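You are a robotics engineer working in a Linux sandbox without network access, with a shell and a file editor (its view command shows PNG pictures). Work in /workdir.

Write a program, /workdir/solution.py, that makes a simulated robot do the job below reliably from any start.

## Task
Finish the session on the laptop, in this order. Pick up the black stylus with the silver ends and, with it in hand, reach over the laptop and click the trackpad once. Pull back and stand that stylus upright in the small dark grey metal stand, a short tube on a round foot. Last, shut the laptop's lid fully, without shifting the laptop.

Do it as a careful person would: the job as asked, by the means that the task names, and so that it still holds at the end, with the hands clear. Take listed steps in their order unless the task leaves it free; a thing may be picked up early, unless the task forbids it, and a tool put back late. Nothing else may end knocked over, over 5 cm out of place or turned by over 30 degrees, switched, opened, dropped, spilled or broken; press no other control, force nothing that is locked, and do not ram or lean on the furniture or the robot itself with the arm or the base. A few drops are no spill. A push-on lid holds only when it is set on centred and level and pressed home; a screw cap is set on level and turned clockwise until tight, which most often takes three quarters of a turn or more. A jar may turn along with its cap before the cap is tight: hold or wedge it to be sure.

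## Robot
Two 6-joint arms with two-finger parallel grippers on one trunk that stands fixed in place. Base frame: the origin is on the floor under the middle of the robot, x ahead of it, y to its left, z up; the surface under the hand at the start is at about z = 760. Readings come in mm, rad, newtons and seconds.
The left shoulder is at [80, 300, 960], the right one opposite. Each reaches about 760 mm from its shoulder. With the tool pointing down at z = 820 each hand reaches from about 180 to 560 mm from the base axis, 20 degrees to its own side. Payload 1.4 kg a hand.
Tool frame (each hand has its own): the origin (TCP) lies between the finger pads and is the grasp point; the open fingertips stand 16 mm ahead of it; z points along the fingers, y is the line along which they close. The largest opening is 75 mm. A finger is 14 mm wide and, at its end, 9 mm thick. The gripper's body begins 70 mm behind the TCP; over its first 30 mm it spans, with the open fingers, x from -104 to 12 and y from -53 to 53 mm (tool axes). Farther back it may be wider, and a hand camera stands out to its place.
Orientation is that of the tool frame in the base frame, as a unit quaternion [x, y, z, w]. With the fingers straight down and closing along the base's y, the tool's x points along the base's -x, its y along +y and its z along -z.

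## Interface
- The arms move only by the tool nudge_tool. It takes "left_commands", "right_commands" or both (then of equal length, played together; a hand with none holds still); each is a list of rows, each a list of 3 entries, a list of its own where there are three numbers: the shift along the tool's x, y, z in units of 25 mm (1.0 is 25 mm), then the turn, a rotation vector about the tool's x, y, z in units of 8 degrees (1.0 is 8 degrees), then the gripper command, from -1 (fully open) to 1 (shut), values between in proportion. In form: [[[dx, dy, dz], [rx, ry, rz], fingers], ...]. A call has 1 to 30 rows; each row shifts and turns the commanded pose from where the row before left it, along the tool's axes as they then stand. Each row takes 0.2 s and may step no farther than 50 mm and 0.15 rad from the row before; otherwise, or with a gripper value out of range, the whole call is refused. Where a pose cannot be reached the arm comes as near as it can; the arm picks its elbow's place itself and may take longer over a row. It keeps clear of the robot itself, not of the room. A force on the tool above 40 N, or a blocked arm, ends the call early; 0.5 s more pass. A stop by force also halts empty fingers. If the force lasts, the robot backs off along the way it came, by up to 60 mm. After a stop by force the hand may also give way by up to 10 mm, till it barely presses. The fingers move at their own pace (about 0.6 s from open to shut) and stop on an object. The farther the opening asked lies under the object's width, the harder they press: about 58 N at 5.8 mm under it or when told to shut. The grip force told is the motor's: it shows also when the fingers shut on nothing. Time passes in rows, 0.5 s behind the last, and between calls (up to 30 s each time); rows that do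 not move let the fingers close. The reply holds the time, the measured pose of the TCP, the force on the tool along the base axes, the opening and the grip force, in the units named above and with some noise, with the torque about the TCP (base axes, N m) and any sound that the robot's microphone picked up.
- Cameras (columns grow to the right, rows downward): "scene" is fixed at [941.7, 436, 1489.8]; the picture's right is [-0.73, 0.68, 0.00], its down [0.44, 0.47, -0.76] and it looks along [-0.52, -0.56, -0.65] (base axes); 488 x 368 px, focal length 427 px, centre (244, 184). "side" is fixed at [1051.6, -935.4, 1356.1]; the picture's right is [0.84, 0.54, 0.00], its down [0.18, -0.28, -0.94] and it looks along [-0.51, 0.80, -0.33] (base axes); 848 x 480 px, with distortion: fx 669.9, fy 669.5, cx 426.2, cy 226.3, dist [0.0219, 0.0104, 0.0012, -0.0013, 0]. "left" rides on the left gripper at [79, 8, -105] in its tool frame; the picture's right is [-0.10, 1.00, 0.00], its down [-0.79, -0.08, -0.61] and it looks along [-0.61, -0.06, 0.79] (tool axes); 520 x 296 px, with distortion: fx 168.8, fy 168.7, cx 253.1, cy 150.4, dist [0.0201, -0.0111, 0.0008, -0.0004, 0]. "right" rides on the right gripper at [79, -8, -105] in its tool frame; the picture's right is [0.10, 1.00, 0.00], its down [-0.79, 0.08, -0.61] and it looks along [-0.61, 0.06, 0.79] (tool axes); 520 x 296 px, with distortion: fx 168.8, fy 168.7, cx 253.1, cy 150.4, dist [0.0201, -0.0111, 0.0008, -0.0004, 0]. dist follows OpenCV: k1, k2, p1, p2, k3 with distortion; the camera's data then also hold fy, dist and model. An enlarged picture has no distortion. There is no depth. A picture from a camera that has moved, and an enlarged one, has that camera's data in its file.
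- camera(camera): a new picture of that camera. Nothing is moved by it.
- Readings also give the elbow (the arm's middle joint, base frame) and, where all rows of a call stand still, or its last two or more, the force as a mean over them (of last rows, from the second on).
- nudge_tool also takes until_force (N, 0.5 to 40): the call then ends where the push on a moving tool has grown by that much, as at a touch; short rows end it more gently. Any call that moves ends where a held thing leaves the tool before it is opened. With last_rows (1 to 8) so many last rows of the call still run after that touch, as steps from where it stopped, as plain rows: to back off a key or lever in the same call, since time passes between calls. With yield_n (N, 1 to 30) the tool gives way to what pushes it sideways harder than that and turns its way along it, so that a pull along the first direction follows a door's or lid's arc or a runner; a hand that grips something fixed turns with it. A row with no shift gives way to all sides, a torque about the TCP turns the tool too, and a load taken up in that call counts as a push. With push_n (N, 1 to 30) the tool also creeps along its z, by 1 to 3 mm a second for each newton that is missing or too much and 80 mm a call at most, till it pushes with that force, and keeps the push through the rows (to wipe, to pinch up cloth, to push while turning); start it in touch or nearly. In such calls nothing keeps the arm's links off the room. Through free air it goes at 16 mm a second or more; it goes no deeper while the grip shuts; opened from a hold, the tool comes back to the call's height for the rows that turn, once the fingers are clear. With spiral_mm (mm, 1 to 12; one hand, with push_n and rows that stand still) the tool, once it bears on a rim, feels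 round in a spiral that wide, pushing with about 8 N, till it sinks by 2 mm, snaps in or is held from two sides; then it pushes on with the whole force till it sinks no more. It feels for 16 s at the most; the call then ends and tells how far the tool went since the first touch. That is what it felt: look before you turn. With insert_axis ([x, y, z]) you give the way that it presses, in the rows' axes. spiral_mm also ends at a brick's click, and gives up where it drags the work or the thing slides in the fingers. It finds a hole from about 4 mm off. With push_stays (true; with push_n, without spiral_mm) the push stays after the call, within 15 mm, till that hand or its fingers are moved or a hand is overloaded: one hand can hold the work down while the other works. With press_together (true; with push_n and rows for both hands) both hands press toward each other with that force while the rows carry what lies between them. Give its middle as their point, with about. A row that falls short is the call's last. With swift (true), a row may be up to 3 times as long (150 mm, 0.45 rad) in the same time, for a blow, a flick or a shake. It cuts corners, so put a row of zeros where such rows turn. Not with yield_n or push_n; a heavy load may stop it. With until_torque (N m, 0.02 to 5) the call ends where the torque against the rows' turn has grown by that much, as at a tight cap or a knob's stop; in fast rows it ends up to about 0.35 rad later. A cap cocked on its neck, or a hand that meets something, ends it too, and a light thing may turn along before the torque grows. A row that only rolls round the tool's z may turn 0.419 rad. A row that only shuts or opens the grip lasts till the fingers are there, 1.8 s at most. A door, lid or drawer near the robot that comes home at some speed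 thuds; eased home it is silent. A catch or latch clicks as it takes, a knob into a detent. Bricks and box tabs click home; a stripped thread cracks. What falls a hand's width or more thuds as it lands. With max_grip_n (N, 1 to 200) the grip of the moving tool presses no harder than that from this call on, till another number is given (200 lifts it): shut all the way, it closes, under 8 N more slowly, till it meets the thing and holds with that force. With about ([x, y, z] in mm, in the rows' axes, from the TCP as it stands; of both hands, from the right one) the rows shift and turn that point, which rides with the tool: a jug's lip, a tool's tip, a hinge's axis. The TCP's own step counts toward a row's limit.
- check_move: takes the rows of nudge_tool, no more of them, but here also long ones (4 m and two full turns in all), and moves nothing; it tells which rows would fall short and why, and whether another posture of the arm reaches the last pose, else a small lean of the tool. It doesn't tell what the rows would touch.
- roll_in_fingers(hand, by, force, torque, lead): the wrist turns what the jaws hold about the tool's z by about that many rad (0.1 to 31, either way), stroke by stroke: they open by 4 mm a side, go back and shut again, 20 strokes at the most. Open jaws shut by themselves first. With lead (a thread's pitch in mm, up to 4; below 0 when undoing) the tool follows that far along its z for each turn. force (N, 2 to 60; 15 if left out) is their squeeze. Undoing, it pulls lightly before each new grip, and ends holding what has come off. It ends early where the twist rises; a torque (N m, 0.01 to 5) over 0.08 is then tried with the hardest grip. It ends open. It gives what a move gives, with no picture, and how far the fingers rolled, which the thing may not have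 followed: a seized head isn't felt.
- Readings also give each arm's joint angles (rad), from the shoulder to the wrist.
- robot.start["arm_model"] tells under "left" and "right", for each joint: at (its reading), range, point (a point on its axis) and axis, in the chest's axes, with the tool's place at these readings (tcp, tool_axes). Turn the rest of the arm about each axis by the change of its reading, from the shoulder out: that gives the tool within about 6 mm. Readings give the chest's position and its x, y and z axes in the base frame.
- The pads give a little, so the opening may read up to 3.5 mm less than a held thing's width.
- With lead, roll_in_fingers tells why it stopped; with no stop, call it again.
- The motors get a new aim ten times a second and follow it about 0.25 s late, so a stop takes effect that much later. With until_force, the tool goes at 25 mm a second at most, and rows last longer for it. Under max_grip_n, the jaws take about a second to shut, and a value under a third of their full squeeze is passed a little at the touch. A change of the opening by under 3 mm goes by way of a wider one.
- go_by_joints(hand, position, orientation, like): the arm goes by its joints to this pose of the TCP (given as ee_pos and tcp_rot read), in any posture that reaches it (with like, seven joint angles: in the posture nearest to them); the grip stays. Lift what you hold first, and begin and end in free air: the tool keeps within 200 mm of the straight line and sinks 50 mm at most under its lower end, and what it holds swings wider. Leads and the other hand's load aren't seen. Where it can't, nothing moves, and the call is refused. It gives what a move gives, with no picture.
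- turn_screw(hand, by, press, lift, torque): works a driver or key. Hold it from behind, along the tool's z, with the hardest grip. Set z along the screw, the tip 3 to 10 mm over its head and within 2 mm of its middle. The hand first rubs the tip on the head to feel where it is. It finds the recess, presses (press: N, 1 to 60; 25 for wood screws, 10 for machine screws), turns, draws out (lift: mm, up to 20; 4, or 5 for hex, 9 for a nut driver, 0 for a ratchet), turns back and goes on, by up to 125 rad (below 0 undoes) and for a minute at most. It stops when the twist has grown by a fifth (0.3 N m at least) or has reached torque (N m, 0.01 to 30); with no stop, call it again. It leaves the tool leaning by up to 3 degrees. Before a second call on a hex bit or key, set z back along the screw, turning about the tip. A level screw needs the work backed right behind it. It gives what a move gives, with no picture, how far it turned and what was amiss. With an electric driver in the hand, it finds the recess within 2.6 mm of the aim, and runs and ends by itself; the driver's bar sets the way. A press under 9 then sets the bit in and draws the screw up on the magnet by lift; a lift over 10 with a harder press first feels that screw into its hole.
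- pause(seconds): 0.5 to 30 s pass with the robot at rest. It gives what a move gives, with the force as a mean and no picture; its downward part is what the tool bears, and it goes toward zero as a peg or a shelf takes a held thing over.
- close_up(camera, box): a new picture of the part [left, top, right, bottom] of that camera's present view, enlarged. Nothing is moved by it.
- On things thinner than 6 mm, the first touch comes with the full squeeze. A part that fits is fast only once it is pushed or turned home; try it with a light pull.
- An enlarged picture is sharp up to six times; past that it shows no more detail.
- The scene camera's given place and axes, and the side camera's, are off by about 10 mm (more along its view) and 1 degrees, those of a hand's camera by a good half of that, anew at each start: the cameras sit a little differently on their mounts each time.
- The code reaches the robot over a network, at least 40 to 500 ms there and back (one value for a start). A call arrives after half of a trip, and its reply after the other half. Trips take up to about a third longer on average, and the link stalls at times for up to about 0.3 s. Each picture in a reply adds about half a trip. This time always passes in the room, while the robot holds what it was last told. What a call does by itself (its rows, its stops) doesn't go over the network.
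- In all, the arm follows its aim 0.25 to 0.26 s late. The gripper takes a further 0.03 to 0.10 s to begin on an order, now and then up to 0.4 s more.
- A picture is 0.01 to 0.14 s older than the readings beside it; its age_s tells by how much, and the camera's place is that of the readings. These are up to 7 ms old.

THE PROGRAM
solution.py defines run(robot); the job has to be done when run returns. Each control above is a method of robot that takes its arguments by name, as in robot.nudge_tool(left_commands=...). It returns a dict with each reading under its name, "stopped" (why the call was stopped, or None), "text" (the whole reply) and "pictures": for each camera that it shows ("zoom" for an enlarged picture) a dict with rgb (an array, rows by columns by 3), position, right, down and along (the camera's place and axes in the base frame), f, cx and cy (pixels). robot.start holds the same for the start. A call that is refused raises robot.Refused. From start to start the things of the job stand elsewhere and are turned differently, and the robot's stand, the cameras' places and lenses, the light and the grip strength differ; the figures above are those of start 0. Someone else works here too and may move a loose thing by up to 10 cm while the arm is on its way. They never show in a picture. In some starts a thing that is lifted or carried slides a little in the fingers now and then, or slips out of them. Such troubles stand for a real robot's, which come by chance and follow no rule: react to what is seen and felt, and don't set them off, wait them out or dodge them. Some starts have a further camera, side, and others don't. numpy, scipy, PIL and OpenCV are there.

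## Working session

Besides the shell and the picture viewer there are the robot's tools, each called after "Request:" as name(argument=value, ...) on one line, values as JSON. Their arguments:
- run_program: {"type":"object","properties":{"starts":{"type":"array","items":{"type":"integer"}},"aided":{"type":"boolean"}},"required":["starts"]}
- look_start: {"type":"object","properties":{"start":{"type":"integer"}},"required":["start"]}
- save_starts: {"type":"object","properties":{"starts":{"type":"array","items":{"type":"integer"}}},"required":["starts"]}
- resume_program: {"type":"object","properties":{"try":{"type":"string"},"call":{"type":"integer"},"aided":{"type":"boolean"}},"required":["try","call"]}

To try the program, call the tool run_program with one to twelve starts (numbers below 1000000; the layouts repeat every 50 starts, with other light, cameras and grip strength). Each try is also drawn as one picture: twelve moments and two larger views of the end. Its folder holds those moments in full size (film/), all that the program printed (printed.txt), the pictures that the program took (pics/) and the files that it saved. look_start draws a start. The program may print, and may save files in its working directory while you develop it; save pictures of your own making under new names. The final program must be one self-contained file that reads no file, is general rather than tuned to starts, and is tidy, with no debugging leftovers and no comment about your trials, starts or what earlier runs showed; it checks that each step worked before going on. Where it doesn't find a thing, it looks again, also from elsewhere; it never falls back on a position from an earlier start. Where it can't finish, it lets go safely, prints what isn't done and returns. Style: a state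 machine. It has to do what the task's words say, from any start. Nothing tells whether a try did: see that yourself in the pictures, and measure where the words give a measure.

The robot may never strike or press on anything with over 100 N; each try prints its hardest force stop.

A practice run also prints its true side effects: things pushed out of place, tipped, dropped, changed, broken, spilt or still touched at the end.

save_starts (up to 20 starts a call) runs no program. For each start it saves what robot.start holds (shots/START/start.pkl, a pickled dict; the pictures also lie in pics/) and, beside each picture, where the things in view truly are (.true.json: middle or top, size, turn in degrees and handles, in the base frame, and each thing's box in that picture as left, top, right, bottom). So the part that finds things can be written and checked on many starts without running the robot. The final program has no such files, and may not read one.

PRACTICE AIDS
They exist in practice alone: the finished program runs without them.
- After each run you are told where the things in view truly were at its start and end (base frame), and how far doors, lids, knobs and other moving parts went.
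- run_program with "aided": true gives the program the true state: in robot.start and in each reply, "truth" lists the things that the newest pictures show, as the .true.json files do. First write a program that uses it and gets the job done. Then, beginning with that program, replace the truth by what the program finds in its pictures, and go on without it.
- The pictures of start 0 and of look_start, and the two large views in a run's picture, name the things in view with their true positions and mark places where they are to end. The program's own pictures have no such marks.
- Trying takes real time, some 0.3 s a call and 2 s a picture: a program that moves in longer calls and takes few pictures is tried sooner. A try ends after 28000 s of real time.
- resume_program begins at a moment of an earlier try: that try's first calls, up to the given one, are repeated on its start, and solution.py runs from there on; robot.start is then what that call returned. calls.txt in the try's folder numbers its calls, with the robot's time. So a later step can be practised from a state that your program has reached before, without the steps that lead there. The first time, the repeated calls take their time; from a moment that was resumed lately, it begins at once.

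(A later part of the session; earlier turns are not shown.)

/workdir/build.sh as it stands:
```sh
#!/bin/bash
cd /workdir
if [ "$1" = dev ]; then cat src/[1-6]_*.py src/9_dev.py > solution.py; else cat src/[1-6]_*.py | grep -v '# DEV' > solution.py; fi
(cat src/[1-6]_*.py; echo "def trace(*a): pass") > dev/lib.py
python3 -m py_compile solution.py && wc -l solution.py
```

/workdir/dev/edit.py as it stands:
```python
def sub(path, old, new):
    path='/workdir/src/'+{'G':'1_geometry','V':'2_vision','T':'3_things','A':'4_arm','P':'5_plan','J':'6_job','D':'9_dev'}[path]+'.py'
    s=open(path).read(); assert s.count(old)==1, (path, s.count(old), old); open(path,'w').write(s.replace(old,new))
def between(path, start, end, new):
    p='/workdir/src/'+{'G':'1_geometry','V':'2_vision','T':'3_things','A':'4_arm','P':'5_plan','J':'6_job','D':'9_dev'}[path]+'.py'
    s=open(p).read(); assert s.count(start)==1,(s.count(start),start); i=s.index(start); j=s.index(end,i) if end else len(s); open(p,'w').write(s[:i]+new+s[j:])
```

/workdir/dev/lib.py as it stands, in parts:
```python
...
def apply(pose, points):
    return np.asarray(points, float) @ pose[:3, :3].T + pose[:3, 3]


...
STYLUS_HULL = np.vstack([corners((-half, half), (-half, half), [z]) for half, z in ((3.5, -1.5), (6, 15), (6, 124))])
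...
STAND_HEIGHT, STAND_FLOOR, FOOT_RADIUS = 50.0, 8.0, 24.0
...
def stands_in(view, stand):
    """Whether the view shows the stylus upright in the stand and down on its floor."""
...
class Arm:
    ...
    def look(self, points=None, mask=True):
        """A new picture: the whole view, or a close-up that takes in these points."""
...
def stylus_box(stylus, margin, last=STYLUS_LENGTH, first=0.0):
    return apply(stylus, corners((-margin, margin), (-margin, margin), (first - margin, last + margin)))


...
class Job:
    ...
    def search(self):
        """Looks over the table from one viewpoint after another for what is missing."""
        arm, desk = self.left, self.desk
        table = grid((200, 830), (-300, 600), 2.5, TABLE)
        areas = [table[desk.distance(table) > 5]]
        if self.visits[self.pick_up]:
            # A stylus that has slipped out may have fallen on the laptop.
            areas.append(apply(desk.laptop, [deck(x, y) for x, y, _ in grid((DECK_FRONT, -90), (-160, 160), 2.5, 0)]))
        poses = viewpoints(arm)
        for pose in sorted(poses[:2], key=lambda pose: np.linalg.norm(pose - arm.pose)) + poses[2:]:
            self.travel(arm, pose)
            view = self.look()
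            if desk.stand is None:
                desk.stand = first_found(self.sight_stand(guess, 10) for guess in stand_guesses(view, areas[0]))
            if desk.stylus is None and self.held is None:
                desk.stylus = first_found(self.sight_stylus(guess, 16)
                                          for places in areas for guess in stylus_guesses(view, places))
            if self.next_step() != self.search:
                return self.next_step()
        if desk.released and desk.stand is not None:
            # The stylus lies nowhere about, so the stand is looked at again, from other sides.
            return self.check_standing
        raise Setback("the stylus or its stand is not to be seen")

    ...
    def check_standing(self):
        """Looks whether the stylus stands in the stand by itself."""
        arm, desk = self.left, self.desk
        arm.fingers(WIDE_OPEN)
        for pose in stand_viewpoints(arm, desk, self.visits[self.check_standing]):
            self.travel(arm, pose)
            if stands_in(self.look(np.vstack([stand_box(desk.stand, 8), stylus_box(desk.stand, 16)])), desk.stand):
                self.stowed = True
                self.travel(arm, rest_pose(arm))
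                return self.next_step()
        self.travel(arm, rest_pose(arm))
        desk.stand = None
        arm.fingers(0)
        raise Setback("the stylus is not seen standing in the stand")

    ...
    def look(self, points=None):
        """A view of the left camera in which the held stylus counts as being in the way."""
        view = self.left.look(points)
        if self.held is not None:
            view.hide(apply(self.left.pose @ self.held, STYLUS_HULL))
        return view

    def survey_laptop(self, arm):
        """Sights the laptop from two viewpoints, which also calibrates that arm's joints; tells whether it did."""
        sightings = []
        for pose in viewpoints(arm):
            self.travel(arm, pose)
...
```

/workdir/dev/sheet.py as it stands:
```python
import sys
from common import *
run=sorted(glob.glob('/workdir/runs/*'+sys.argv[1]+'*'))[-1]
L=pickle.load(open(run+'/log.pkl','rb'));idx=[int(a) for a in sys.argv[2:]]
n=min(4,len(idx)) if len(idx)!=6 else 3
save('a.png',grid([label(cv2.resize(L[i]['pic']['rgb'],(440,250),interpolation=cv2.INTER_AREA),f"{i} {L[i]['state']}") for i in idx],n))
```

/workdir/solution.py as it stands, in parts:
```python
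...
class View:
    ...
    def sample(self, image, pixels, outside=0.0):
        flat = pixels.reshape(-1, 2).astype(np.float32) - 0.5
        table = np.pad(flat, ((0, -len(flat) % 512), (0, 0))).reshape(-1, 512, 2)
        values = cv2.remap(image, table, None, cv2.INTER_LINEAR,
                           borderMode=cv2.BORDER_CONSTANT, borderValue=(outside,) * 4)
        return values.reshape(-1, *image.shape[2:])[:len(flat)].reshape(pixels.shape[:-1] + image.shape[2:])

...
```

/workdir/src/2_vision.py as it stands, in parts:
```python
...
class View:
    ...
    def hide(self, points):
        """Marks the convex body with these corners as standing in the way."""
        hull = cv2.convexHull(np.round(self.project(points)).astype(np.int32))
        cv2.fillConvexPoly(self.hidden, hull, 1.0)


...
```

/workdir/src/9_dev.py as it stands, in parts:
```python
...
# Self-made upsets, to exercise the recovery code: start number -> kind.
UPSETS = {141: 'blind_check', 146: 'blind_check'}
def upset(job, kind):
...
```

Request:
run_program(starts=[41,141,146], aided=true)

```text
start 41: the program ran to its end; ended at 226 s after 140 calls; force stops 0; side effects: none; picture: runs/032_start41/film.png
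truly, at the start (base frame, mm): stylus middle [569.0, 244.0, 765.0], turned -154.0 degrees; trackpad middle [485.0, -50.0, 768.0], slid to -0.0 (shut 0.0, open 1.0); stylus stand top [753.0, 216.0, 768.0], turned -39.0 degrees; laptop lid middle [677.0, -50.0, 880.0], turned to 95.7 degrees (shut 0.0, open 105.0); right arrow key middle [542.0, -179.0, 771.0], slid to -0.0 (shut 0.0, open 1.0); down arrow key middle [542.0, -160.0, 771.0], slid to -0.0 (shut 0.0, open 1.0); right shift key middle [566.0, -167.0, 771.0], slid to -0.0 (shut 0.0, open 1.0); left arrow key middle [542.0, -140.0, 771.0], slid to -0.0 (shut 0.0, open 1.0); enter key middle [585.0, -171.0, 772.0], slid to -0.0 (shut 0.0, open 1.0); right ctrl key middle [547.0, -121.0, 771.0], slid to -0.0 (shut 0.0, open 1.0); memory card middle [612.0, -208.0, 769.0], turned 0.0 degrees; slash key middle [566.0, -136.0, 771.0], slid to -0.0 (shut 0.0, open 1.0); menu key middle [547.0, -102.0, 771.0], slid to -0.0 (shut 0.0, open 1.0); full stop key middle [566.0, -117.0, 771.0], slid to -0.0 (shut 0.0, open 1.0); backspace key middle [624.0, -174.0, 773.0], slid to -0.0 (shut 0.0, open 1.0); right alt key middle [547.0, -83.0, 771.0], slid to -0.0 (shut 0.0, open 1.0)
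truly, at the end (base frame, mm): stylus middle [752.0, 221.0, 829.0], turned 93.0 degrees; trackpad middle [485.0, -50.0, 768.0], slid to -0.0 (shut 0.0, open 1.0); stylus stand top [752.0, 216.0, 768.0], turned -40.0 degrees; laptop lid middle [548.0, -50.0, 774.0], turned to -0.0 degrees (shut 0.0, open 105.0); down arrow key middle [542.0, -160.0, 771.0], slid to -0.0 (shut 0.0, open 1.0); left arrow key middle [542.0, -140.0, 771.0], slid to -0.0 (shut 0.0, open 1.0); right shift key middle [566.0, -167.0, 771.0], slid to -0.0 (shut 0.0, open 1.0); enter key middle [585.0, -171.0, 772.0], slid to -0.0 (shut 0.0, open 1.0); right ctrl key middle [547.0, -121.0, 771.0], slid to -0.0 (shut 0.0, open 1.0); slash key middle [566.0, -136.0, 771.0], slid to -0.0 (shut 0.0, open 1.0); memory card middle [611.0, -208.0, 769.0], turned 0.0 degrees; backslash key middle [604.0, -179.0, 772.0], slid to -0.0 (shut 0.0, open 1.0); quote key middle [585.0, -145.0, 772.0], slid to -0.0 (shut 0.0, open 1.0); menu key middle [547.0, -102.0, 771.0], slid to -0.0 (shut 0.0, open 1.0); full stop key middle [566.0, -117.0, 771.0], slid to -0.0 (shut 0.0, open 1.0); right bracket key middle [604.0, -160.0, 772.0], slid to -0.0 (shut 0.0, open 1.0)
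truly, parts that move: trackpad slides from 0 (shut) to 1 (open) mm: -0 at the start, -0 to 0.6 on the way, -0 at the end; laptop lid turns from 0 (shut) to 105 (open) degrees: 95.7 at the start, -0 to 95.7 on the way, -0 at the end; right arrow key slides from 0 (shut) to 1 (open) mm: -0 at the start, -0 to -0 on the way, -0 at the end; down arrow key slides from 0 (shut) to 1 (open) mm: -0 at the start, -0 to -0 on the way, -0 at the end; right shift key slides from 0 (shut) to 1 (open) mm: -0 at the start, -0 to -0 on the way, -0 at the end; left arrow key slides from 0 (shut) to 1 (open) mm: -0 at the start, -0 to -0 on the way, -0 at the end; enter key slides from 0 (shut) to 1 (open) mm: -0 at the start, -0 to -0 on the way, -0 at the end; right ctrl key slides from 0 (shut) to 1 (open) mm: -0 at the start, -0 to -0 on the way, -0 at the end
Done.

start 141: the program ran to its end; ended at 387 s after 217 calls; force stops 0; side effects: none; picture: runs/032_start141/film.png
truly, at the start (base frame, mm): stylus middle [569.0, 244.0, 765.0], turned -154.0 degrees; trackpad middle [485.0, -50.0, 768.0], slid to -0.0 (shut 0.0, open 1.0); stylus stand top [753.0, 216.0, 768.0], turned -39.0 degrees; laptop lid middle [677.0, -50.0, 880.0], turned to 95.7 degrees (shut 0.0, open 105.0); right arrow key middle [542.0, -179.0, 771.0], slid to -0.0 (shut 0.0, open 1.0); down arrow key middle [542.0, -160.0, 771.0], slid to -0.0 (shut 0.0, open 1.0); up arrow key middle [551.0, -160.0, 771.0], slid to -0.0 (shut 0.0, open 1.0); right shift key middle [566.0, -167.0, 771.0], slid to -0.0 (shut 0.0, open 1.0); left arrow key middle [542.0, -140.0, 771.0], slid to -0.0 (shut 0.0, open 1.0); enter key middle [585.0, -171.0, 772.0], slid to -0.0 (shut 0.0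, open 1.0); right ctrl key middle [547.0, -121.0, 771.0], slid to -0.0 (shut 0.0, open 1.0); memory card middle [612.0, -208.0, 769.0], turned 0.0 degrees; slash key middle [566.0, -136.0, 771.0], slid to -0.0 (shut 0.0, open 1.0); backslash key middle [604.0, -179.0, 772.0], slid to -0.0 (shut 0.0, open 1.0); quote key middle [585.0, -145.0, 772.0], slid to -0.0 (shut 0.0, open 1.0); menu key middle [547.0, -102.0, 771.0], slid to -0.0 (shut 0.0, open 1.0)
truly, at the end (base frame, mm): stylus middle [754.0, 222.0, 829.0], turned 81.0 degrees; trackpad middle [485.0, -50.0, 768.0], slid to -0.0 (shut 0.0, open 1.0); stylus stand top [753.0, 216.0, 768.0], turned -39.0 degrees; laptop lid middle [548.0, -50.0, 774.0], turned to -0.0 degrees (shut 0.0, open 105.0); right shift key middle [566.0, -167.0, 771.0], slid to -0.0 (shut 0.0, open 1.0); memory card middle [611.0, -208.0, 769.0], turned 0.0 degrees; flash drive middle [638.0, -211.0, 769.0], turned 0.0 degrees; computer mouse middle [675.0, -410.0, 779.0], turned 6.0 degrees; left ctrl key middle [547.0, 74.0, 771.0], slid to -0.0 (shut 0.0, open 1.0); laptop middle [550.0, -50.0, 767.0], turned -90.0 degrees; space bar middle [547.0, -26.0, 771.0], slid to -0.0 (shut 0.0, open 1.0); left shift key middle [566.0, 67.0, 771.0], slid to -0.0 (shut 0.0, open 1.0); fn key middle [547.0, 50.0, 771.0], slid to -0.0 (shut 0.0, open 1.0)
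truly, parts that move: trackpad slides from 0 (shut) to 1 (open) mm: -0 at the start, -0 to 0.6 on the way, -0 at the end; laptop lid turns from 0 (shut) to 105 (open) degrees: 95.7 at the start, -0 to 95.7 on the way, -0 at the end; right arrow key slides from 0 (shut) to 1 (open) mm: -0 at the start, -0 to -0 on the way, -0 at the end; down arrow key slides from 0 (shut) to 1 (open) mm: -0 at the start, -0 to -0 on the way, -0 at the end; up arrow key slides from 0 (shut) to 1 (open) mm: -0 at the start, -0 to -0 on the way, -0 at the end; right shift key slides from 0 (shut) to 1 (open) mm: -0 at the start, -0 to -0 on the way, -0 at the end; left arrow key slides from 0 (shut) to 1 (open) mm: -0 at the start, -0 to -0 on the way, -0 at the end; enter key slides from 0 (shut) to 1 (open) mm: -0 at the start, -0 to -0 on the way, -0 at the end
check_standing: the stylus is not seen standing in the stand
check_standing: the stylus is not seen standing in the stand
Done.

start 146: the program ran to its end; ended at 337 s after 295 calls; force stops 0; side effects: none; picture: runs/032_start146/film.png
truly, at the start (base frame, mm): stylus middle [383.0, 313.0, 765.0], turned -76.0 degrees; trackpad middle [385.0, -50.0, 768.0], slid to -0.0 (shut 0.0, open 1.0); stylus stand top [459.0, 254.0, 768.0], turned 74.0 degrees; laptop lid middle [577.0, -50.0, 880.0], turned to 95.7 degrees (shut 0.0, open 105.0); stylus stand middle [459.0, 254.0, 785.0], turned 74.0 degrees; right arrow key middle [442.0, -179.0, 771.0], slid to -0.0 (shut 0.0, open 1.0); down arrow key middle [442.0, -160.0, 771.0], slid to -0.0 (shut 0.0, open 1.0); memory card middle [512.0, -208.0, 769.0], turned 0.0 degrees; right shift key middle [466.0, -167.0, 771.0], slid to -0.0 (shut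 0.0, open 1.0); up arrow key middle [451.0, -160.0, 771.0], slid to -0.0 (shut 0.0, open 1.0); enter key middle [485.0, -171.0, 772.0], slid to -0.0 (shut 0.0, open 1.0); backslash key middle [504.0, -179.0, 772.0], slid to -0.0 (shut 0.0, open 1.0); left arrow key middle [442.0, -140.0, 771.0], slid to -0.0 (shut 0.0, open 1.0); flash drive middle [539.0, -211.0, 769.0], turned 0.0 degrees; right bracket key middle [504.0, -160.0, 772.0], slid to -0.0 (shut 0.0, open 1.0); backspace key middle [524.0, -174.0, 773.0], slid to -0.0 (shut 0.0, open 1.0)
truly, at the end (base frame, mm): stylus middle [462.0, 258.0, 829.0], turned 43.0 degrees; trackpad middle [385.0, -50.0, 768.0], slid to -0.0 (shut 0.0, open 1.0); stylus stand top [459.0, 254.0, 768.0], turned 74.0 degrees; laptop lid middle [577.0, -50.0, 880.0], turned to 95.7 degrees (shut 0.0, open 105.0); stylus stand middle [459.0, 254.0, 785.0], turned 74.0 degrees; right shift key middle [466.0, -167.0, 771.0], slid to -0.0 (shut 0.0, open 1.0); enter key middle [485.0, -171.0, 772.0], slid to -0.0 (shut 0.0, open 1.0); slash key middle [466.0, -136.0, 771.0], slid to -0.0 (shut 0.0, open 1.0); right ctrl key middle [447.0, -121.0, 771.0], slid to -0.0 (shut 0.0, open 1.0); quote key middle [485.0, -145.0, 772.0], slid to -0.0 (shut 0.0, open 1.0); right bracket key middle [504.0, -160.0, 772.0], slid to -0.0 (shut 0.0, open 1.0); computer mouse middle [575.0, -410.0, 779.0], turned 6.0 degrees; backspace key middle [524.0, -174.0, 773.0], slid to -0.0 (shut 0.0, open 1.0); full stop key middle [466.0, -117.0, 771.0], slid to -0.0 (shut 0.0, open 1.0); menu key middle [447.0, -102.0, 771.0], slid to -0.0 (shut 0.0, open 1.0); semicolon key middle [485.0, -126.0, 772.0], slid to -0.0 (shut 0.0, open 1.0)
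truly, parts that move: trackpad slides from 0 (shut) to 1 (open) mm: -0 at the start, -0 to 0.6 on the way, -0 at the end; laptop lid turns from 0 (shut) to 105 (open) degrees: 95.7 at the start, 95.7 to 95.7 on the way, 95.7 at the end; right arrow key slides from 0 (shut) to 1 (open) mm: -0 at the start, -0 to -0 on the way, -0 at the end; down arrow key slides from 0 (shut) to 1 (open) mm: -0 at the start, -0 to -0 on the way, -0 at the end; right shift key slides from 0 (shut) to 1 (open) mm: -0 at the start, -0 to -0 on the way, -0 at the end; up arrow key slides from 0 (shut) to 1 (open) mm: -0 at the start, -0 to -0 on the way, -0 at the end; enter key slides from 0 (shut) to 1 (open) mm: -0 at the start, -0 to -0 on the way, -0 at the end; backslash key slides from 0 (shut) to 1 (open) mm: -0 at the start, -0 to -0 on the way, -0 at the end
check_standing: the stylus is not seen standing in the stand
pick_up: the stylus is not where it was
search: the stylus or its stand is not to be seen
pick_up: the stylus is not where it was
pick_up: the stylus is not where it was
pick_up: the stylus is not where it was
pick_up: the stylus is not where it was
search: the stylus or its stand is not to be seen
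pick_up: the stylus is not where it was
pick_up: the stylus is not where it was
pick_up: the stylus is not where it was
pick_up: the stylus is not where it was
Not done: the stylus is not in its stand; the lid is not shut
```

```bash
cd /workdir; awk '/== check_standing/{f=1} f' runs/032_start146/trace.txt | grep -v 'stylus None\|stand None' | cut -c1-150 | head -24; grep -n 'def stylus_marks' -A44 src/3_things.py
```

```text
68 p27 == check_standing t=93
71 p28 standing 1.00 1.00 [0.4 -2.3 8.6] [2.1 7.0 130.2]
73 p29 standing 1.00 1.00 [-2.3 -1.2 7.1] [5.0 6.9 128.6]
75 p30 standing 1.00 1.00 [-1.3 -1.4 7.9] [1.1 4.5 129.7]
77 p31 standing 1.00 1.00 [-1.1 -1.5 6.5] [1.7 6.6 128.2]
79 p31 == recover t=108
79 p31 == search t=108
82 p33 stand err [-9.2 -4.0 2.9] rot [0.4 0.6 -0.0] 0.68
83 p34 ways 1.14 1.01 1.00 -0.00 1.00 0.89 0.88 1.00
84 p35 ways 0.54 0.49 1.00 0.03 0.02 1.00 0.00 0.45
85 p36 ways 0.53 0.58 1.00 0.35 -0.02 0.84 -0.01 0.08
86 p37 ways 0.46 0.32 1.00 0.44 -0.00 0.54 0.27 0.43
89 p39 ways 0.87 0.65 1.00 -0.01 1.00 0.86 -0.02 0.74
90 p40 ways 0.55 0.44 1.00 0.18 0.03 1.00 0.00 0.21
91 p41 ways 0.52 0.61 1.00 0.37 -0.01 0.95 0.00 0.08
94 p43 ways 0.88 0.71 1.00 0.60 -0.03 0.87 0.26 0.59
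95 p44 ways 0.43 0.42 1.00 0.23 0.18 0.55 0.17 0.53
96 p45 ways 0.64 0.55 1.00 0.17 0.04 0.42 0.94 0.13
99 p47 ways 1.03 0.82 1.00 0.38 -0.15 0.94 0.91 0.92
100 p48 ways 0.42 0.59 1.00 0.41 -0.01 0.49 0.00 0.40
101 p49 ways 0.53 0.42 1.00 0.41 -0.01 0.50 0.01 0.38
102 p50 ways 0.39 0.48 1.00 0.45 -0.07 0.23 0.35 0.47
103 p51 ways 0.28 0.27 1.00 -0.16 0.02 0.64 -0.00 -0.20
104 p52 ways 0.26 0.31 1.00 0.35 -0.04 0.31 0.09 0.45
193:def stylus_marks(view, stylus):
194-    """How clearly each part of the stylus shows at this pose, up to 1."""
195-    eye = apply(inverse(stylus), view.eye)
196-    marks = {"tip": (nib(eye)[:11], 1.5),
197-             "barrel's front": (band(eye, BARREL[0], STYLUS_RADIUS, -1, DARK), 2.5),
198-             "barrel's flanks": (barrel(eye, 19, 78, 10), 4.0),
199-             "barrel's back": (band(eye, BARREL[1], STYLUS_RADIUS, 1, DARK), 2.5),
200-             "cap": (flanks(eye, (106, 4.8), (119, 4.8), GREY, 5), 4.0)}
201-    return {name: contrast(view, moved(edges, stylus), np.zeros(3), gap, cap=0.3)
202-            for name, (edges, gap) in marks.items()}
203-
204-
205-def fit_lying_stylus(view, guess, slack):
206-    """Tries the barrel both ways round near the guess; returns the better Fit if it is good, else None."""
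207-    turns = np.arange(-6, 7, 3) * DEGREE
208-    fits = [Fit(view, lying_outline, slide_onto(view, lying_outline, pose, slack, turns, 1.8),
209-                [10, 10, 10, 0.1, 0.06, 1e-4], (6, 4, 3, 2, 1.2, 0.8), pivot=UP * STYLUS_LENGTH / 2)
210-            for pose in (guess, guess @ about(UP * np.mean(BARREL), rotation([np.pi, 0, 0])))]
211-    fit = max(fits, key=lambda fit: fit.support + np.mean(list(stylus_marks(view, fit.pose).values())))
212-    barrel_shows = all(mark > 0.45 for name, mark in stylus_marks(view, fit.pose).items() if "barrel" in name)
213-    trace(None, "ways", *[f.support + np.mean(list(stylus_marks(view, f.pose).values())) for f in fits], fit.seen, *stylus_marks(view, fit.pose).values())  # DEV
214-    return fit if fit.good(0.42, 0.6) and barrel_shows else None
215-
216-
217-def stand_guesses(view, places):
218-    """Poses on these places at which the stand's outline matches best."""
219-    places = places[view.shows(view.project(places + 35 * UP))]
220-    scores = np.zeros(len(places))
221-    # Places that lie near each other show the stand from about the same side.
222-    _, patches = np.unique(places // 60, axis=0, return_inverse=True)
223-    for patch in np.unique(patches):
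224-        members = patches.ravel() == patch
225-        edges = stand_outline(view.eye - places[members].mean(0))
226-        scores[members] = contrast(view, edges, places[members], gap=3.0, cap=0.15, share=0.8)
227-    return [on_table(*places[i, :2]) for i in best_apart(places, scores, 0.5, 30, 3)]
228-
229-
230-def fit_stand(view, guess, slack, lean=0.03):
231-    pose = slide_onto(view, stand_outline, guess, slack)
232-    fit = Fit(view, stand_outline, pose, [8, 8, 8, lean, lean, 1e-4], (3, 2, 1.5, 1, 0.7), pivot=UP * STAND_HEIGHT)
233-    return fit if fit.good(0.62, 0.5) else None
234-
235-
236-def fit_mouth(view, guess, slack):
237-    fit = Fit(view, mouth_outline, slide_onto(view, mouth_outline, guess, slack, gap=0.8),
```

```bash
cd /workdir; awk '/== check_standing/{f=1} f' runs/032_start146/trace.txt | grep -B1 ' stylus \[' | grep -v '^--' | cut -c1-150 | head -12; cd dev; python3 sheet.py 032_start146 $(awk '/== check_standing/{f=1} f' ../runs/032_start146/trace.txt | grep ' stylus \[' | head -3 | awk '{print substr($2,2)}')
```

```text
112 p58 ways 1.23 0.87 1.00 0.01 1.00 0.91 1.00 1.00
112 p58 stylus [517.2 294.7 761.2] err [55.2 36.7 -67.8] yaw -7.38 tilt -2.61 0.44
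152 p88 ways 1.22 0.99 1.00 -0.01 1.00 0.89 0.89 0.96
152 p88 stylus [530.8 245.3 764.1] err [68.8 -12.7 -64.9] yaw -46.42 tilt 0.89 0.47
164 p95 ways 1.21 1.00 1.00 -0.01 1.00 0.89 0.89 0.99
164 p95 stylus [530.6 244.1 763.9] err [68.6 -13.9 -65.1] yaw -47.15 tilt 0.77 0.46
200 p122 ways 1.21 0.82 1.00 -0.01 1.00 0.91 0.99 0.95
200 p122 stylus [517.6 294.4 761.1] err [55.6 36.4 -67.9] yaw -7.55 tilt -2.82 0.44
212 p129 ways 1.23 1.00 1.00 -0.01 1.00 0.89 0.90 1.00
212 p129 stylus [530.8 244.1 764.4] err [68.8 -13.9 -64.6] yaw -46.99 tilt 0.91 0.48
253 p160 ways 1.21 1.01 1.00 -0.01 1.00 0.91 0.89 0.99
253 p160 stylus [529.0 245.8 764.8] err [67.0 -12.2 -64.2] yaw -46.31 tilt 0.55 0.46
```

View /workdir/out/a.png

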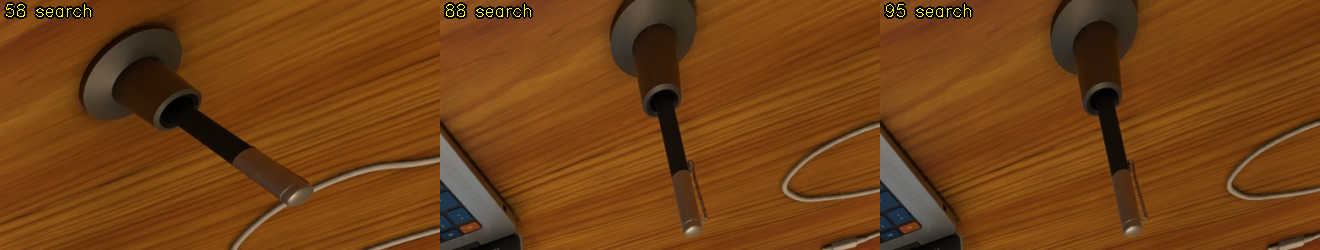

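```bash
cd /workdir/dev; python3 - <<'E'
from edit import *
sub('J','''            if desk.stylus is None and self.held is None:
''','''            if desk.stylus is None and self.held is None and not (desk.released and desk.stand is None):
''')
sub('J','''            if stands_in(self.look(np.vstack(''','''            if stands_in(arm.look(np.vstack(''')
sub('J','''        """A view of the left camera in which the held stylus counts as being in the way."""
        view = self.left.look(points)
        if self.held is not None:
            view.hide(apply(self.left.pose @ self.held, STYLUS_HULL))
''','''        """A view of the left camera in which the held stylus counts as being in the way.

        So does one that may be in the stand, for from above it looks like one that lies behind it.
        """
        view = self.left.look(points)
        if self.held is not None:
            view.hide(apply(self.left.pose @ self.held, STYLUS_HULL))
        if self.desk.released and self.desk.stand is not None:
            view.hide(stylus_box(self.desk.stand, 16, first=STAND_HEIGHT))
''')
sub('D',"UPSETS = {141: 'blind_check', 146: 'blind_check'}","UPSETS = {146: 'blind_check', 143: 'blind_check', 145: 'drop_hover', 147: 'drop_hover'}")
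E
cd ..; ./build.sh dev; cd dev; python3 mock.py 7 2>&1 | tail -1; cd ..; grep -n 'def hide' -A14 src/2_vision.py
```

```text
1586 solution.py
Not done: more than one click was heard
52:    def hide(self, points):
53-        """Marks the convex body with these corners as standing in the way."""
54-        hull = cv2.convexHull(np.round(self.project(points)).astype(np.int32))
55-        cv2.fillConvexPoly(self.hidden, hull, 1.0)
56-
57-
58-def camera_pose(picture):
59-    axes = np.column_stack([picture["right"], picture["down"], picture["along"]])
60-    return frame(Rotation.from_matrix(axes).as_matrix(), picture["position"])
61-
62-
63-def segment(start, end, outward, kind, count):
64-    """Edge samples along a line: rows of point, tangent, outward direction and kind."""
65-    start, end = np.array(start, float), np.array(end, float)
66-    points = start + np.outer((np.arange(count) + 0.5) / count, end - start)
```

Request:
run_program(starts=[146,143,145,147], aided=true)

```text
start 146: the program ran to its end; ended at 239 s after 185 calls; force stops 0; side effects: none; picture: runs/033_start146/film.png
truly, at the start (base frame, mm): stylus middle [383.0, 313.0, 765.0], turned -76.0 degrees; trackpad middle [385.0, -50.0, 768.0], slid to -0.0 (shut 0.0, open 1.0); stylus stand top [459.0, 254.0, 768.0], turned 74.0 degrees; laptop lid middle [577.0, -50.0, 880.0], turned to 95.7 degrees (shut 0.0, open 105.0); stylus stand middle [459.0, 254.0, 785.0], turned 74.0 degrees; right arrow key middle [442.0, -179.0, 771.0], slid to -0.0 (shut 0.0, open 1.0); down arrow key middle [442.0, -160.0, 771.0], slid to -0.0 (shut 0.0, open 1.0); memory card middle [512.0, -208.0, 769.0], turned 0.0 degrees; right shift key middle [466.0, -167.0, 771.0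], slid to -0.0 (shut 0.0, open 1.0); up arrow key middle [451.0, -160.0, 771.0], slid to -0.0 (shut 0.0, open 1.0); enter key middle [485.0, -171.0, 772.0], slid to -0.0 (shut 0.0, open 1.0); backslash key middle [504.0, -179.0, 772.0], slid to -0.0 (shut 0.0, open 1.0); left arrow key middle [442.0, -140.0, 771.0], slid to -0.0 (shut 0.0, open 1.0); flash drive middle [539.0, -211.0, 769.0], turned 0.0 degrees; right bracket key middle [504.0, -160.0, 772.0], slid to -0.0 (shut 0.0, open 1.0); backspace key middle [524.0, -174.0, 773.0], slid to -0.0 (shut 0.0, open 1.0)
truly, at the end (base frame, mm): stylus middle [456.0, 255.0, 829.0], turned -172.0 degrees; trackpad middle [385.0, -50.0, 768.0], slid to -0.0 (shut 0.0, open 1.0); stylus stand top [459.0, 253.0, 768.0], turned 73.0 degrees; laptop lid middle [448.0, -50.0, 774.0], turned to -0.0 degrees (shut 0.0, open 105.0); stylus stand middle [459.0, 253.0, 785.0], turned 73.0 degrees; right shift key middle [466.0, -167.0, 771.0], slid to -0.0 (shut 0.0, open 1.0); enter key middle [485.0, -171.0, 772.0], slid to -0.0 (shut 0.0, open 1.0); memory card middle [511.0, -208.0, 769.0], turned 0.0 degrees; flash drive middle [538.0, -211.0, 769.0], turned 0.0 degrees; computer mouse middle [575.0, -410.0, 779.0], turned 6.0 degrees; left ctrl key middle [447.0, 74.0, 771.0], slid to -0.0 (shut 0.0, open 1.0); left shift key middle [466.0, 67.0, 771.0], slid to -0.0 (shut 0.0, open 1.0); caps lock key middle [485.0, 71.0, 772.0], slid to -0.0 (shut 0.0, open 1.0); fn key middle [447.0, 50.0, 771.0], slid to -0.0 (shut 0.0, open 1.0); tab key middle [504.0, 74.0, 772.0], slid to -0.0 (shut 0.0, open 1.0); laptop middle [450.0, -50.0, 767.0], turned -90.0 degrees
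truly, parts that move: trackpad slides from 0 (shut) to 1 (open) mm: -0 at the start, -0 to 0.6 on the way, -0 at the end; laptop lid turns from 0 (shut) to 105 (open) degrees: 95.7 at the start, -0 to 95.7 on the way, -0 at the end; right arrow key slides from 0 (shut) to 1 (open) mm: -0 at the start, -0 to -0 on the way, -0 at the end; down arrow key slides from 0 (shut) to 1 (open) mm: -0 at the start, -0 to -0 on the way, -0 at the end; right shift key slides from 0 (shut) to 1 (open) mm: -0 at the start, -0 to -0 on the way, -0 at the end; up arrow key slides from 0 (shut) to 1 (open) mm: -0 at the start, -0 to -0 on the way, -0 at the end; enter key slides from 0 (shut) to 1 (open) mm: -0 at the start, -0 to -0 on the way, -0 at the end; backslash key slides from 0 (shut) to 1 (open) mm: -0 at the start, -0 to -0 on the way, -0 at the end
check_standing: the stylus is not seen standing in the stand
check_standing: the stylus is not seen standing in the stand
Done.

start 143: the program ran to its end; ended at 332 s after 212 calls; force stops 0; side effects: none; picture: runs/033_start143/film.png
truly, at the start (base frame, mm): stylus middle [506.0, 355.0, 765.0], turned 173.0 degrees; trackpad middle [435.0, -50.0, 768.0], slid to -0.0 (shut 0.0, open 1.0); stylus stand top [527.0, 226.0, 768.0], turned 66.0 degrees; laptop lid middle [627.0, -50.0, 880.0], turned to 95.7 degrees (shut 0.0, open 105.0); stylus stand middle [527.0, 226.0, 785.0], turned 66.0 degrees; down arrow key middle [492.0, -160.0, 771.0], slid to -0.0 (shut 0.0, open 1.0); right shift key middle [516.0, -167.0, 771.0], slid to -0.0 (shut 0.0, open 1.0); enter key middle [535.0, -171.0, 772.0], slid to -0.0 (shut 0.0, open 1.0); memory card middle [562.0, -208.0, 769.0], turned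 0.0 degrees; backslash key middle [554.0, -179.0, 772.0], slid to -0.0 (shut 0.0, open 1.0); slash key middle [516.0, -136.0, 771.0], slid to -0.0 (shut 0.0, open 1.0); right ctrl key middle [497.0, -121.0, 771.0], slid to -0.0 (shut 0.0, open 1.0); quote key middle [535.0, -145.0, 772.0], slid to -0.0 (shut 0.0, open 1.0); right bracket key middle [554.0, -160.0, 772.0], slid to -0.0 (shut 0.0, open 1.0); backspace key middle [574.0, -174.0, 773.0], slid to -0.0 (shut 0.0, open 1.0); full stop key middle [516.0, -117.0, 771.0], slid to -0.0 (shut 0.0, open 1.0)
truly, at the end (base frame, mm): stylus middle [526.0, 231.0, 829.0], turned 85.0 degrees; trackpad middle [435.0, -50.0, 768.0], slid to -0.0 (shut 0.0, open 1.0); stylus stand top [527.0, 226.0, 768.0], turned 66.0 degrees; laptop lid middle [498.0, -50.0, 774.0], turned to -0.0 degrees (shut 0.0, open 105.0); stylus stand middle [527.0, 226.0, 785.0], turned 66.0 degrees; right shift key middle [516.0, -167.0, 771.0], slid to -0.0 (shut 0.0, open 1.0); memory card middle [561.0, -208.0, 769.0], turned 0.0 degrees; flash drive middle [588.0, -211.0, 769.0], turned 0.0 degrees; computer mouse middle [625.0, -410.0, 779.0], turned 6.0 degrees; left ctrl key middle [497.0, 74.0, 771.0], slid to -0.0 (shut 0.0, open 1.0); left shift key middle [516.0, 67.0, 771.0], slid to -0.0 (shut 0.0, open 1.0); fn key middle [497.0, 50.0, 771.0], slid to -0.0 (shut 0.0, open 1.0); laptop middle [500.0, -50.0, 767.0], turned -90.0 degrees; caps lock key middle [535.0, 71.0, 772.0], slid to -0.0 (shut 0.0, open 1.0); space bar middle [497.0, -26.0, 771.0], slid to -0.0 (shut 0.0, open 1.0); left alt key middle [497.0, 31.0, 771.0], slid to -0.0 (shut 0.0, open 1.0)
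truly, parts that move: trackpad slides from 0 (shut) to 1 (open) mm: -0 at the start, -0 to 0.6 on the way, -0 at the end; laptop lid turns from 0 (shut) to 105 (open) degrees: 95.7 at the start, -0 to 95.7 on the way, -0 at the end; down arrow key slides from 0 (shut) to 1 (open) mm: -0 at the start, -0 to -0 on the way, -0 at the end; right shift key slides from 0 (shut) to 1 (open) mm: -0 at the start, -0 to -0 on the way, -0 at the end; enter key slides from 0 (shut) to 1 (open) mm: -0 at the start, -0 to -0 on the way, -0 at the end; backslash key slides from 0 (shut) to 1 (open) mm: -0 at the start, -0 to -0 on the way, -0 at the end; slash key slides from 0 (shut) to 1 (open) mm: -0 at the start, -0 to -0 on the way, -0 at the end; right ctrl key slides from 0 (shut) to 1 (open) mm: -0 at the start, -0 to -0 on the way, -0 at the end
check_standing: the stylus is not seen standing in the stand
check_standing: the stylus is not seen standing in the stand
Done.

start 145: the program ran to its end; ended at 189 s after 95 calls; force stops 0; side effects: none; picture: runs/033_start145/film.png
truly, at the start (base frame, mm): stylus middle [343.0, 215.0, 765.0], turned -83.0 degrees; trackpad middle [435.0, -100.0, 768.0], slid to -0.0 (shut 0.0, open 1.0); stylus stand top [595.0, 281.0, 768.0], turned 100.0 degrees; laptop lid middle [627.0, -100.0, 880.0], turned to 95.7 degrees (shut 0.0, open 105.0); right arrow key middle [492.0, -229.0, 771.0], slid to -0.0 (shut 0.0, open 1.0); right shift key middle [516.0, -217.0, 771.0], slid to -0.0 (shut 0.0, open 1.0); enter key middle [535.0, -221.0, 772.0], slid to -0.0 (shut 0.0, open 1.0); right ctrl key middle [497.0, -171.0, 771.0], slid to -0.0 (shut 0.0, open 1.0); slash key middle [516.0, -186.0,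 771.0], slid to -0.0 (shut 0.0, open 1.0); memory card middle [562.0, -258.0, 769.0], turned 0.0 degrees; backslash key middle [554.0, -229.0, 772.0], slid to -0.0 (shut 0.0, open 1.0); quote key middle [535.0, -195.0, 772.0], slid to -0.0 (shut 0.0, open 1.0); menu key middle [497.0, -152.0, 771.0], slid to -0.0 (shut 0.0, open 1.0); full stop key middle [516.0, -167.0, 771.0], slid to -0.0 (shut 0.0, open 1.0); right bracket key middle [554.0, -210.0, 772.0], slid to -0.0 (shut 0.0, open 1.0); semicolon key middle [535.0, -176.0, 772.0], slid to -0.0 (shut 0.0, open 1.0)
truly, at the end (base frame, mm): stylus middle [600.0, 283.0, 828.0], turned 0.0 degrees; trackpad middle [435.0, -100.0, 768.0], slid to -0.0 (shut 0.0, open 1.0); stylus stand top [595.0, 281.0, 768.0], turned 99.0 degrees; laptop lid middle [498.0, -100.0, 774.0], turned to -0.0 degrees (shut 0.0, open 105.0); left arrow key middle [492.0, -190.0, 771.0], slid to -0.0 (shut 0.0, open 1.0); right shift key middle [516.0, -217.0, 771.0], slid to -0.0 (shut 0.0, open 1.0); right ctrl key middle [497.0, -171.0, 771.0], slid to -0.0 (shut 0.0, open 1.0); enter key middle [535.0, -221.0, 772.0], slid to -0.0 (shut 0.0, open 1.0); slash key middle [516.0, -186.0, 771.0], slid to -0.0 (shut 0.0, open 1.0); memory card middle [561.0, -258.0, 769.0], turned 0.0 degrees; backslash key middle [554.0, -229.0, 772.0], slid to -0.0 (shut 0.0, open 1.0); menu key middle [497.0, -152.0, 771.0], slid to -0.0 (shut 0.0, open 1.0); quote key middle [535.0, -195.0, 772.0], slid to -0.0 (shut 0.0, open 1.0); full stop key middle [516.0, -167.0, 771.0], slid to -0.0 (shut 0.0, open 1.0); right bracket key middle [554.0, -210.0, 772.0], slid to -0.0 (shut 0.0, open 1.0); semicolon key middle [535.0, -176.0, 772.0], slid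 to -0.0 (shut 0.0, open 1.0)
truly, parts that move: trackpad slides from 0 (shut) to 1 (open) mm: -0 at the start, -0 to 0.6 on the way, -0 at the end; laptop lid turns from 0 (shut) to 105 (open) degrees: 95.7 at the start, -0 to 95.7 on the way, -0 at the end; right arrow key slides from 0 (shut) to 1 (open) mm: -0 at the start, -0 to -0 on the way, -0 at the end; right shift key slides from 0 (shut) to 1 (open) mm: -0 at the start, -0 to -0 on the way, -0 at the end; enter key slides from 0 (shut) to 1 (open) mm: -0 at the start, -0 to -0 on the way, -0 at the end; right ctrl key slides from 0 (shut) to 1 (open) mm: -0 at the start, -0 to -0 on the way, -0 at the end; slash key slides from 0 (shut) to 1 (open) mm: -0 at the start, -0 to -0 on the way, -0 at the end; backslash key slides from 0 (shut) to 1 (open) mm: -0 at the start, -0 to -0 on the way, -0 at the end
stow: the stylus is not between the fingers
Done.

start 147: the program ran to its end; ended at 157 s after 92 calls; force stops 0; side effects: none; picture: runs/033_start147/film.png
truly, at the start (base frame, mm): stylus middle [416.0, 306.0, 765.0], turned -84.0 degrees; trackpad middle [385.0, -100.0, 768.0], slid to -0.0 (shut 0.0, open 1.0); stylus stand top [532.0, 230.0, 768.0], turned -2.0 degrees; laptop lid middle [577.0, -100.0, 880.0], turned to 95.7 degrees (shut 0.0, open 105.0); right arrow key middle [442.0, -229.0, 771.0], slid to -0.0 (shut 0.0, open 1.0); down arrow key middle [442.0, -210.0, 771.0], slid to -0.0 (shut 0.0, open 1.0); up arrow key middle [451.0, -210.0, 771.0], slid to -0.0 (shut 0.0, open 1.0); right shift key middle [466.0, -217.0, 771.0], slid to -0.0 (shut 0.0, open 1.0); enter key middle [485.0, -221.0, 772.0], slid to -0.0 (shut 0.0, open 1.0); left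 arrow key middle [442.0, -190.0, 771.0], slid to -0.0 (shut 0.0, open 1.0); memory card middle [512.0, -258.0, 769.0], turned 0.0 degrees; backslash key middle [504.0, -229.0, 772.0], slid to -0.0 (shut 0.0, open 1.0); slash key middle [466.0, -186.0, 771.0], slid to -0.0 (shut 0.0, open 1.0); quote key middle [485.0, -195.0, 772.0], slid to -0.0 (shut 0.0, open 1.0); right bracket key middle [504.0, -210.0, 772.0], slid to -0.0 (shut 0.0, open 1.0); right ctrl key middle [447.0, -171.0, 771.0], slid to -0.0 (shut 0.0, open 1.0)
truly, at the end (base frame, mm): stylus middle [536.0, 235.0, 828.0], turned 34.0 degrees; trackpad middle [385.0, -100.0, 768.0], slid to -0.0 (shut 0.0, open 1.0); stylus stand top [532.0, 230.0, 768.0], turned -2.0 degrees; laptop lid middle [448.0, -100.0, 774.0], turned to -0.0 degrees (shut 0.0, open 105.0); right shift key middle [466.0, -217.0, 771.0], slid to -0.0 (shut 0.0, open 1.0); left arrow key middle [442.0, -190.0, 771.0], slid to -0.0 (shut 0.0, open 1.0); enter key middle [485.0, -221.0, 772.0], slid to -0.0 (shut 0.0, open 1.0); right ctrl key middle [447.0, -171.0, 771.0], slid to -0.0 (shut 0.0, open 1.0); slash key middle [466.0, -186.0, 771.0], slid to -0.0 (shut 0.0, open 1.0); memory card middle [511.0, -258.0, 769.0], turned 0.0 degrees; backslash key middle [504.0, -229.0, 772.0], slid to -0.0 (shut 0.0, open 1.0); quote key middle [485.0, -195.0, 772.0], slid to -0.0 (shut 0.0, open 1.0); right bracket key middle [504.0, -210.0, 772.0], slid to -0.0 (shut 0.0, open 1.0); full stop key middle [466.0, -167.0, 771.0], slid to -0.0 (shut 0.0, open 1.0); menu key middle [447.0, -152.0, 771.0], slid to -0.0 (shut 0.0, open 1.0); semicolon key middle [485.0, -176.0, 772.0], slid to -0.0 (shut 0.0, open 1.0)
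truly, parts that move: trackpad slides from 0 (shut) to 1 (open) mm: -0 at the start, -0 to 0.6 on the way, -0 at the end; laptop lid turns from 0 (shut) to 105 (open) degrees: 95.7 at the start, -0 to 95.7 on the way, -0 at the end; right arrow key slides from 0 (shut) to 1 (open) mm: -0 at the start, -0 to -0 on the way, -0 at the end; down arrow key slides from 0 (shut) to 1 (open) mm: -0 at the start, -0 to -0 on the way, -0 at the end; up arrow key slides from 0 (shut) to 1 (open) mm: -0 at the start, -0 to -0 on the way, -0 at the end; right shift key slides from 0 (shut) to 1 (open) mm: -0 at the start, -0 to -0 on the way, -0 at the end; enter key slides from 0 (shut) to 1 (open) mm: -0 at the start, -0 to -0 on the way, -0 at the end; left arrow key slides from 0 (shut) to 1 (open) mm: -0 at the start, -0 to -0 on the way, -0 at the end
stow: the stylus is not between the fingers
Done.
```

```bash
cd /workdir/dev; python3 - <<'E'
from edit import *
sub('D',"UPSETS = {146: 'blind_check', 143: 'blind_check', 145: 'drop_hover', 147: 'drop_hover'}","UPSETS = {}")
E
cd ..; ./build.sh; awk 'length>120' solution.py | wc -l; grep -n 'trace(\|DEV\b\|truth\|pickle' solution.py | cut -c1-110; cp solution.py out/solution_v3.py; diff out/solution_v2.py solution.py | grep -c '^[<>]'; python3 -c "
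import random; r=random.SystemRandom(); print([50*r.randrange(4,19000)+k for k in r.sample([i for i in range(50) if i!=41],11)]+[50*r.randrange(4,19000)+41])"
```

```text
1443 solution.py
0
675:                if all(np.linalg.norm(move[:3, 3]) <= step and np.trace(move[:3, :3]) >= 1 + 2 * np.cos(0.
37
[43612, 519005, 574069, 644483, 844664, 889848, 495432, 189349, 779713, 795586, 610474, 169491]
```

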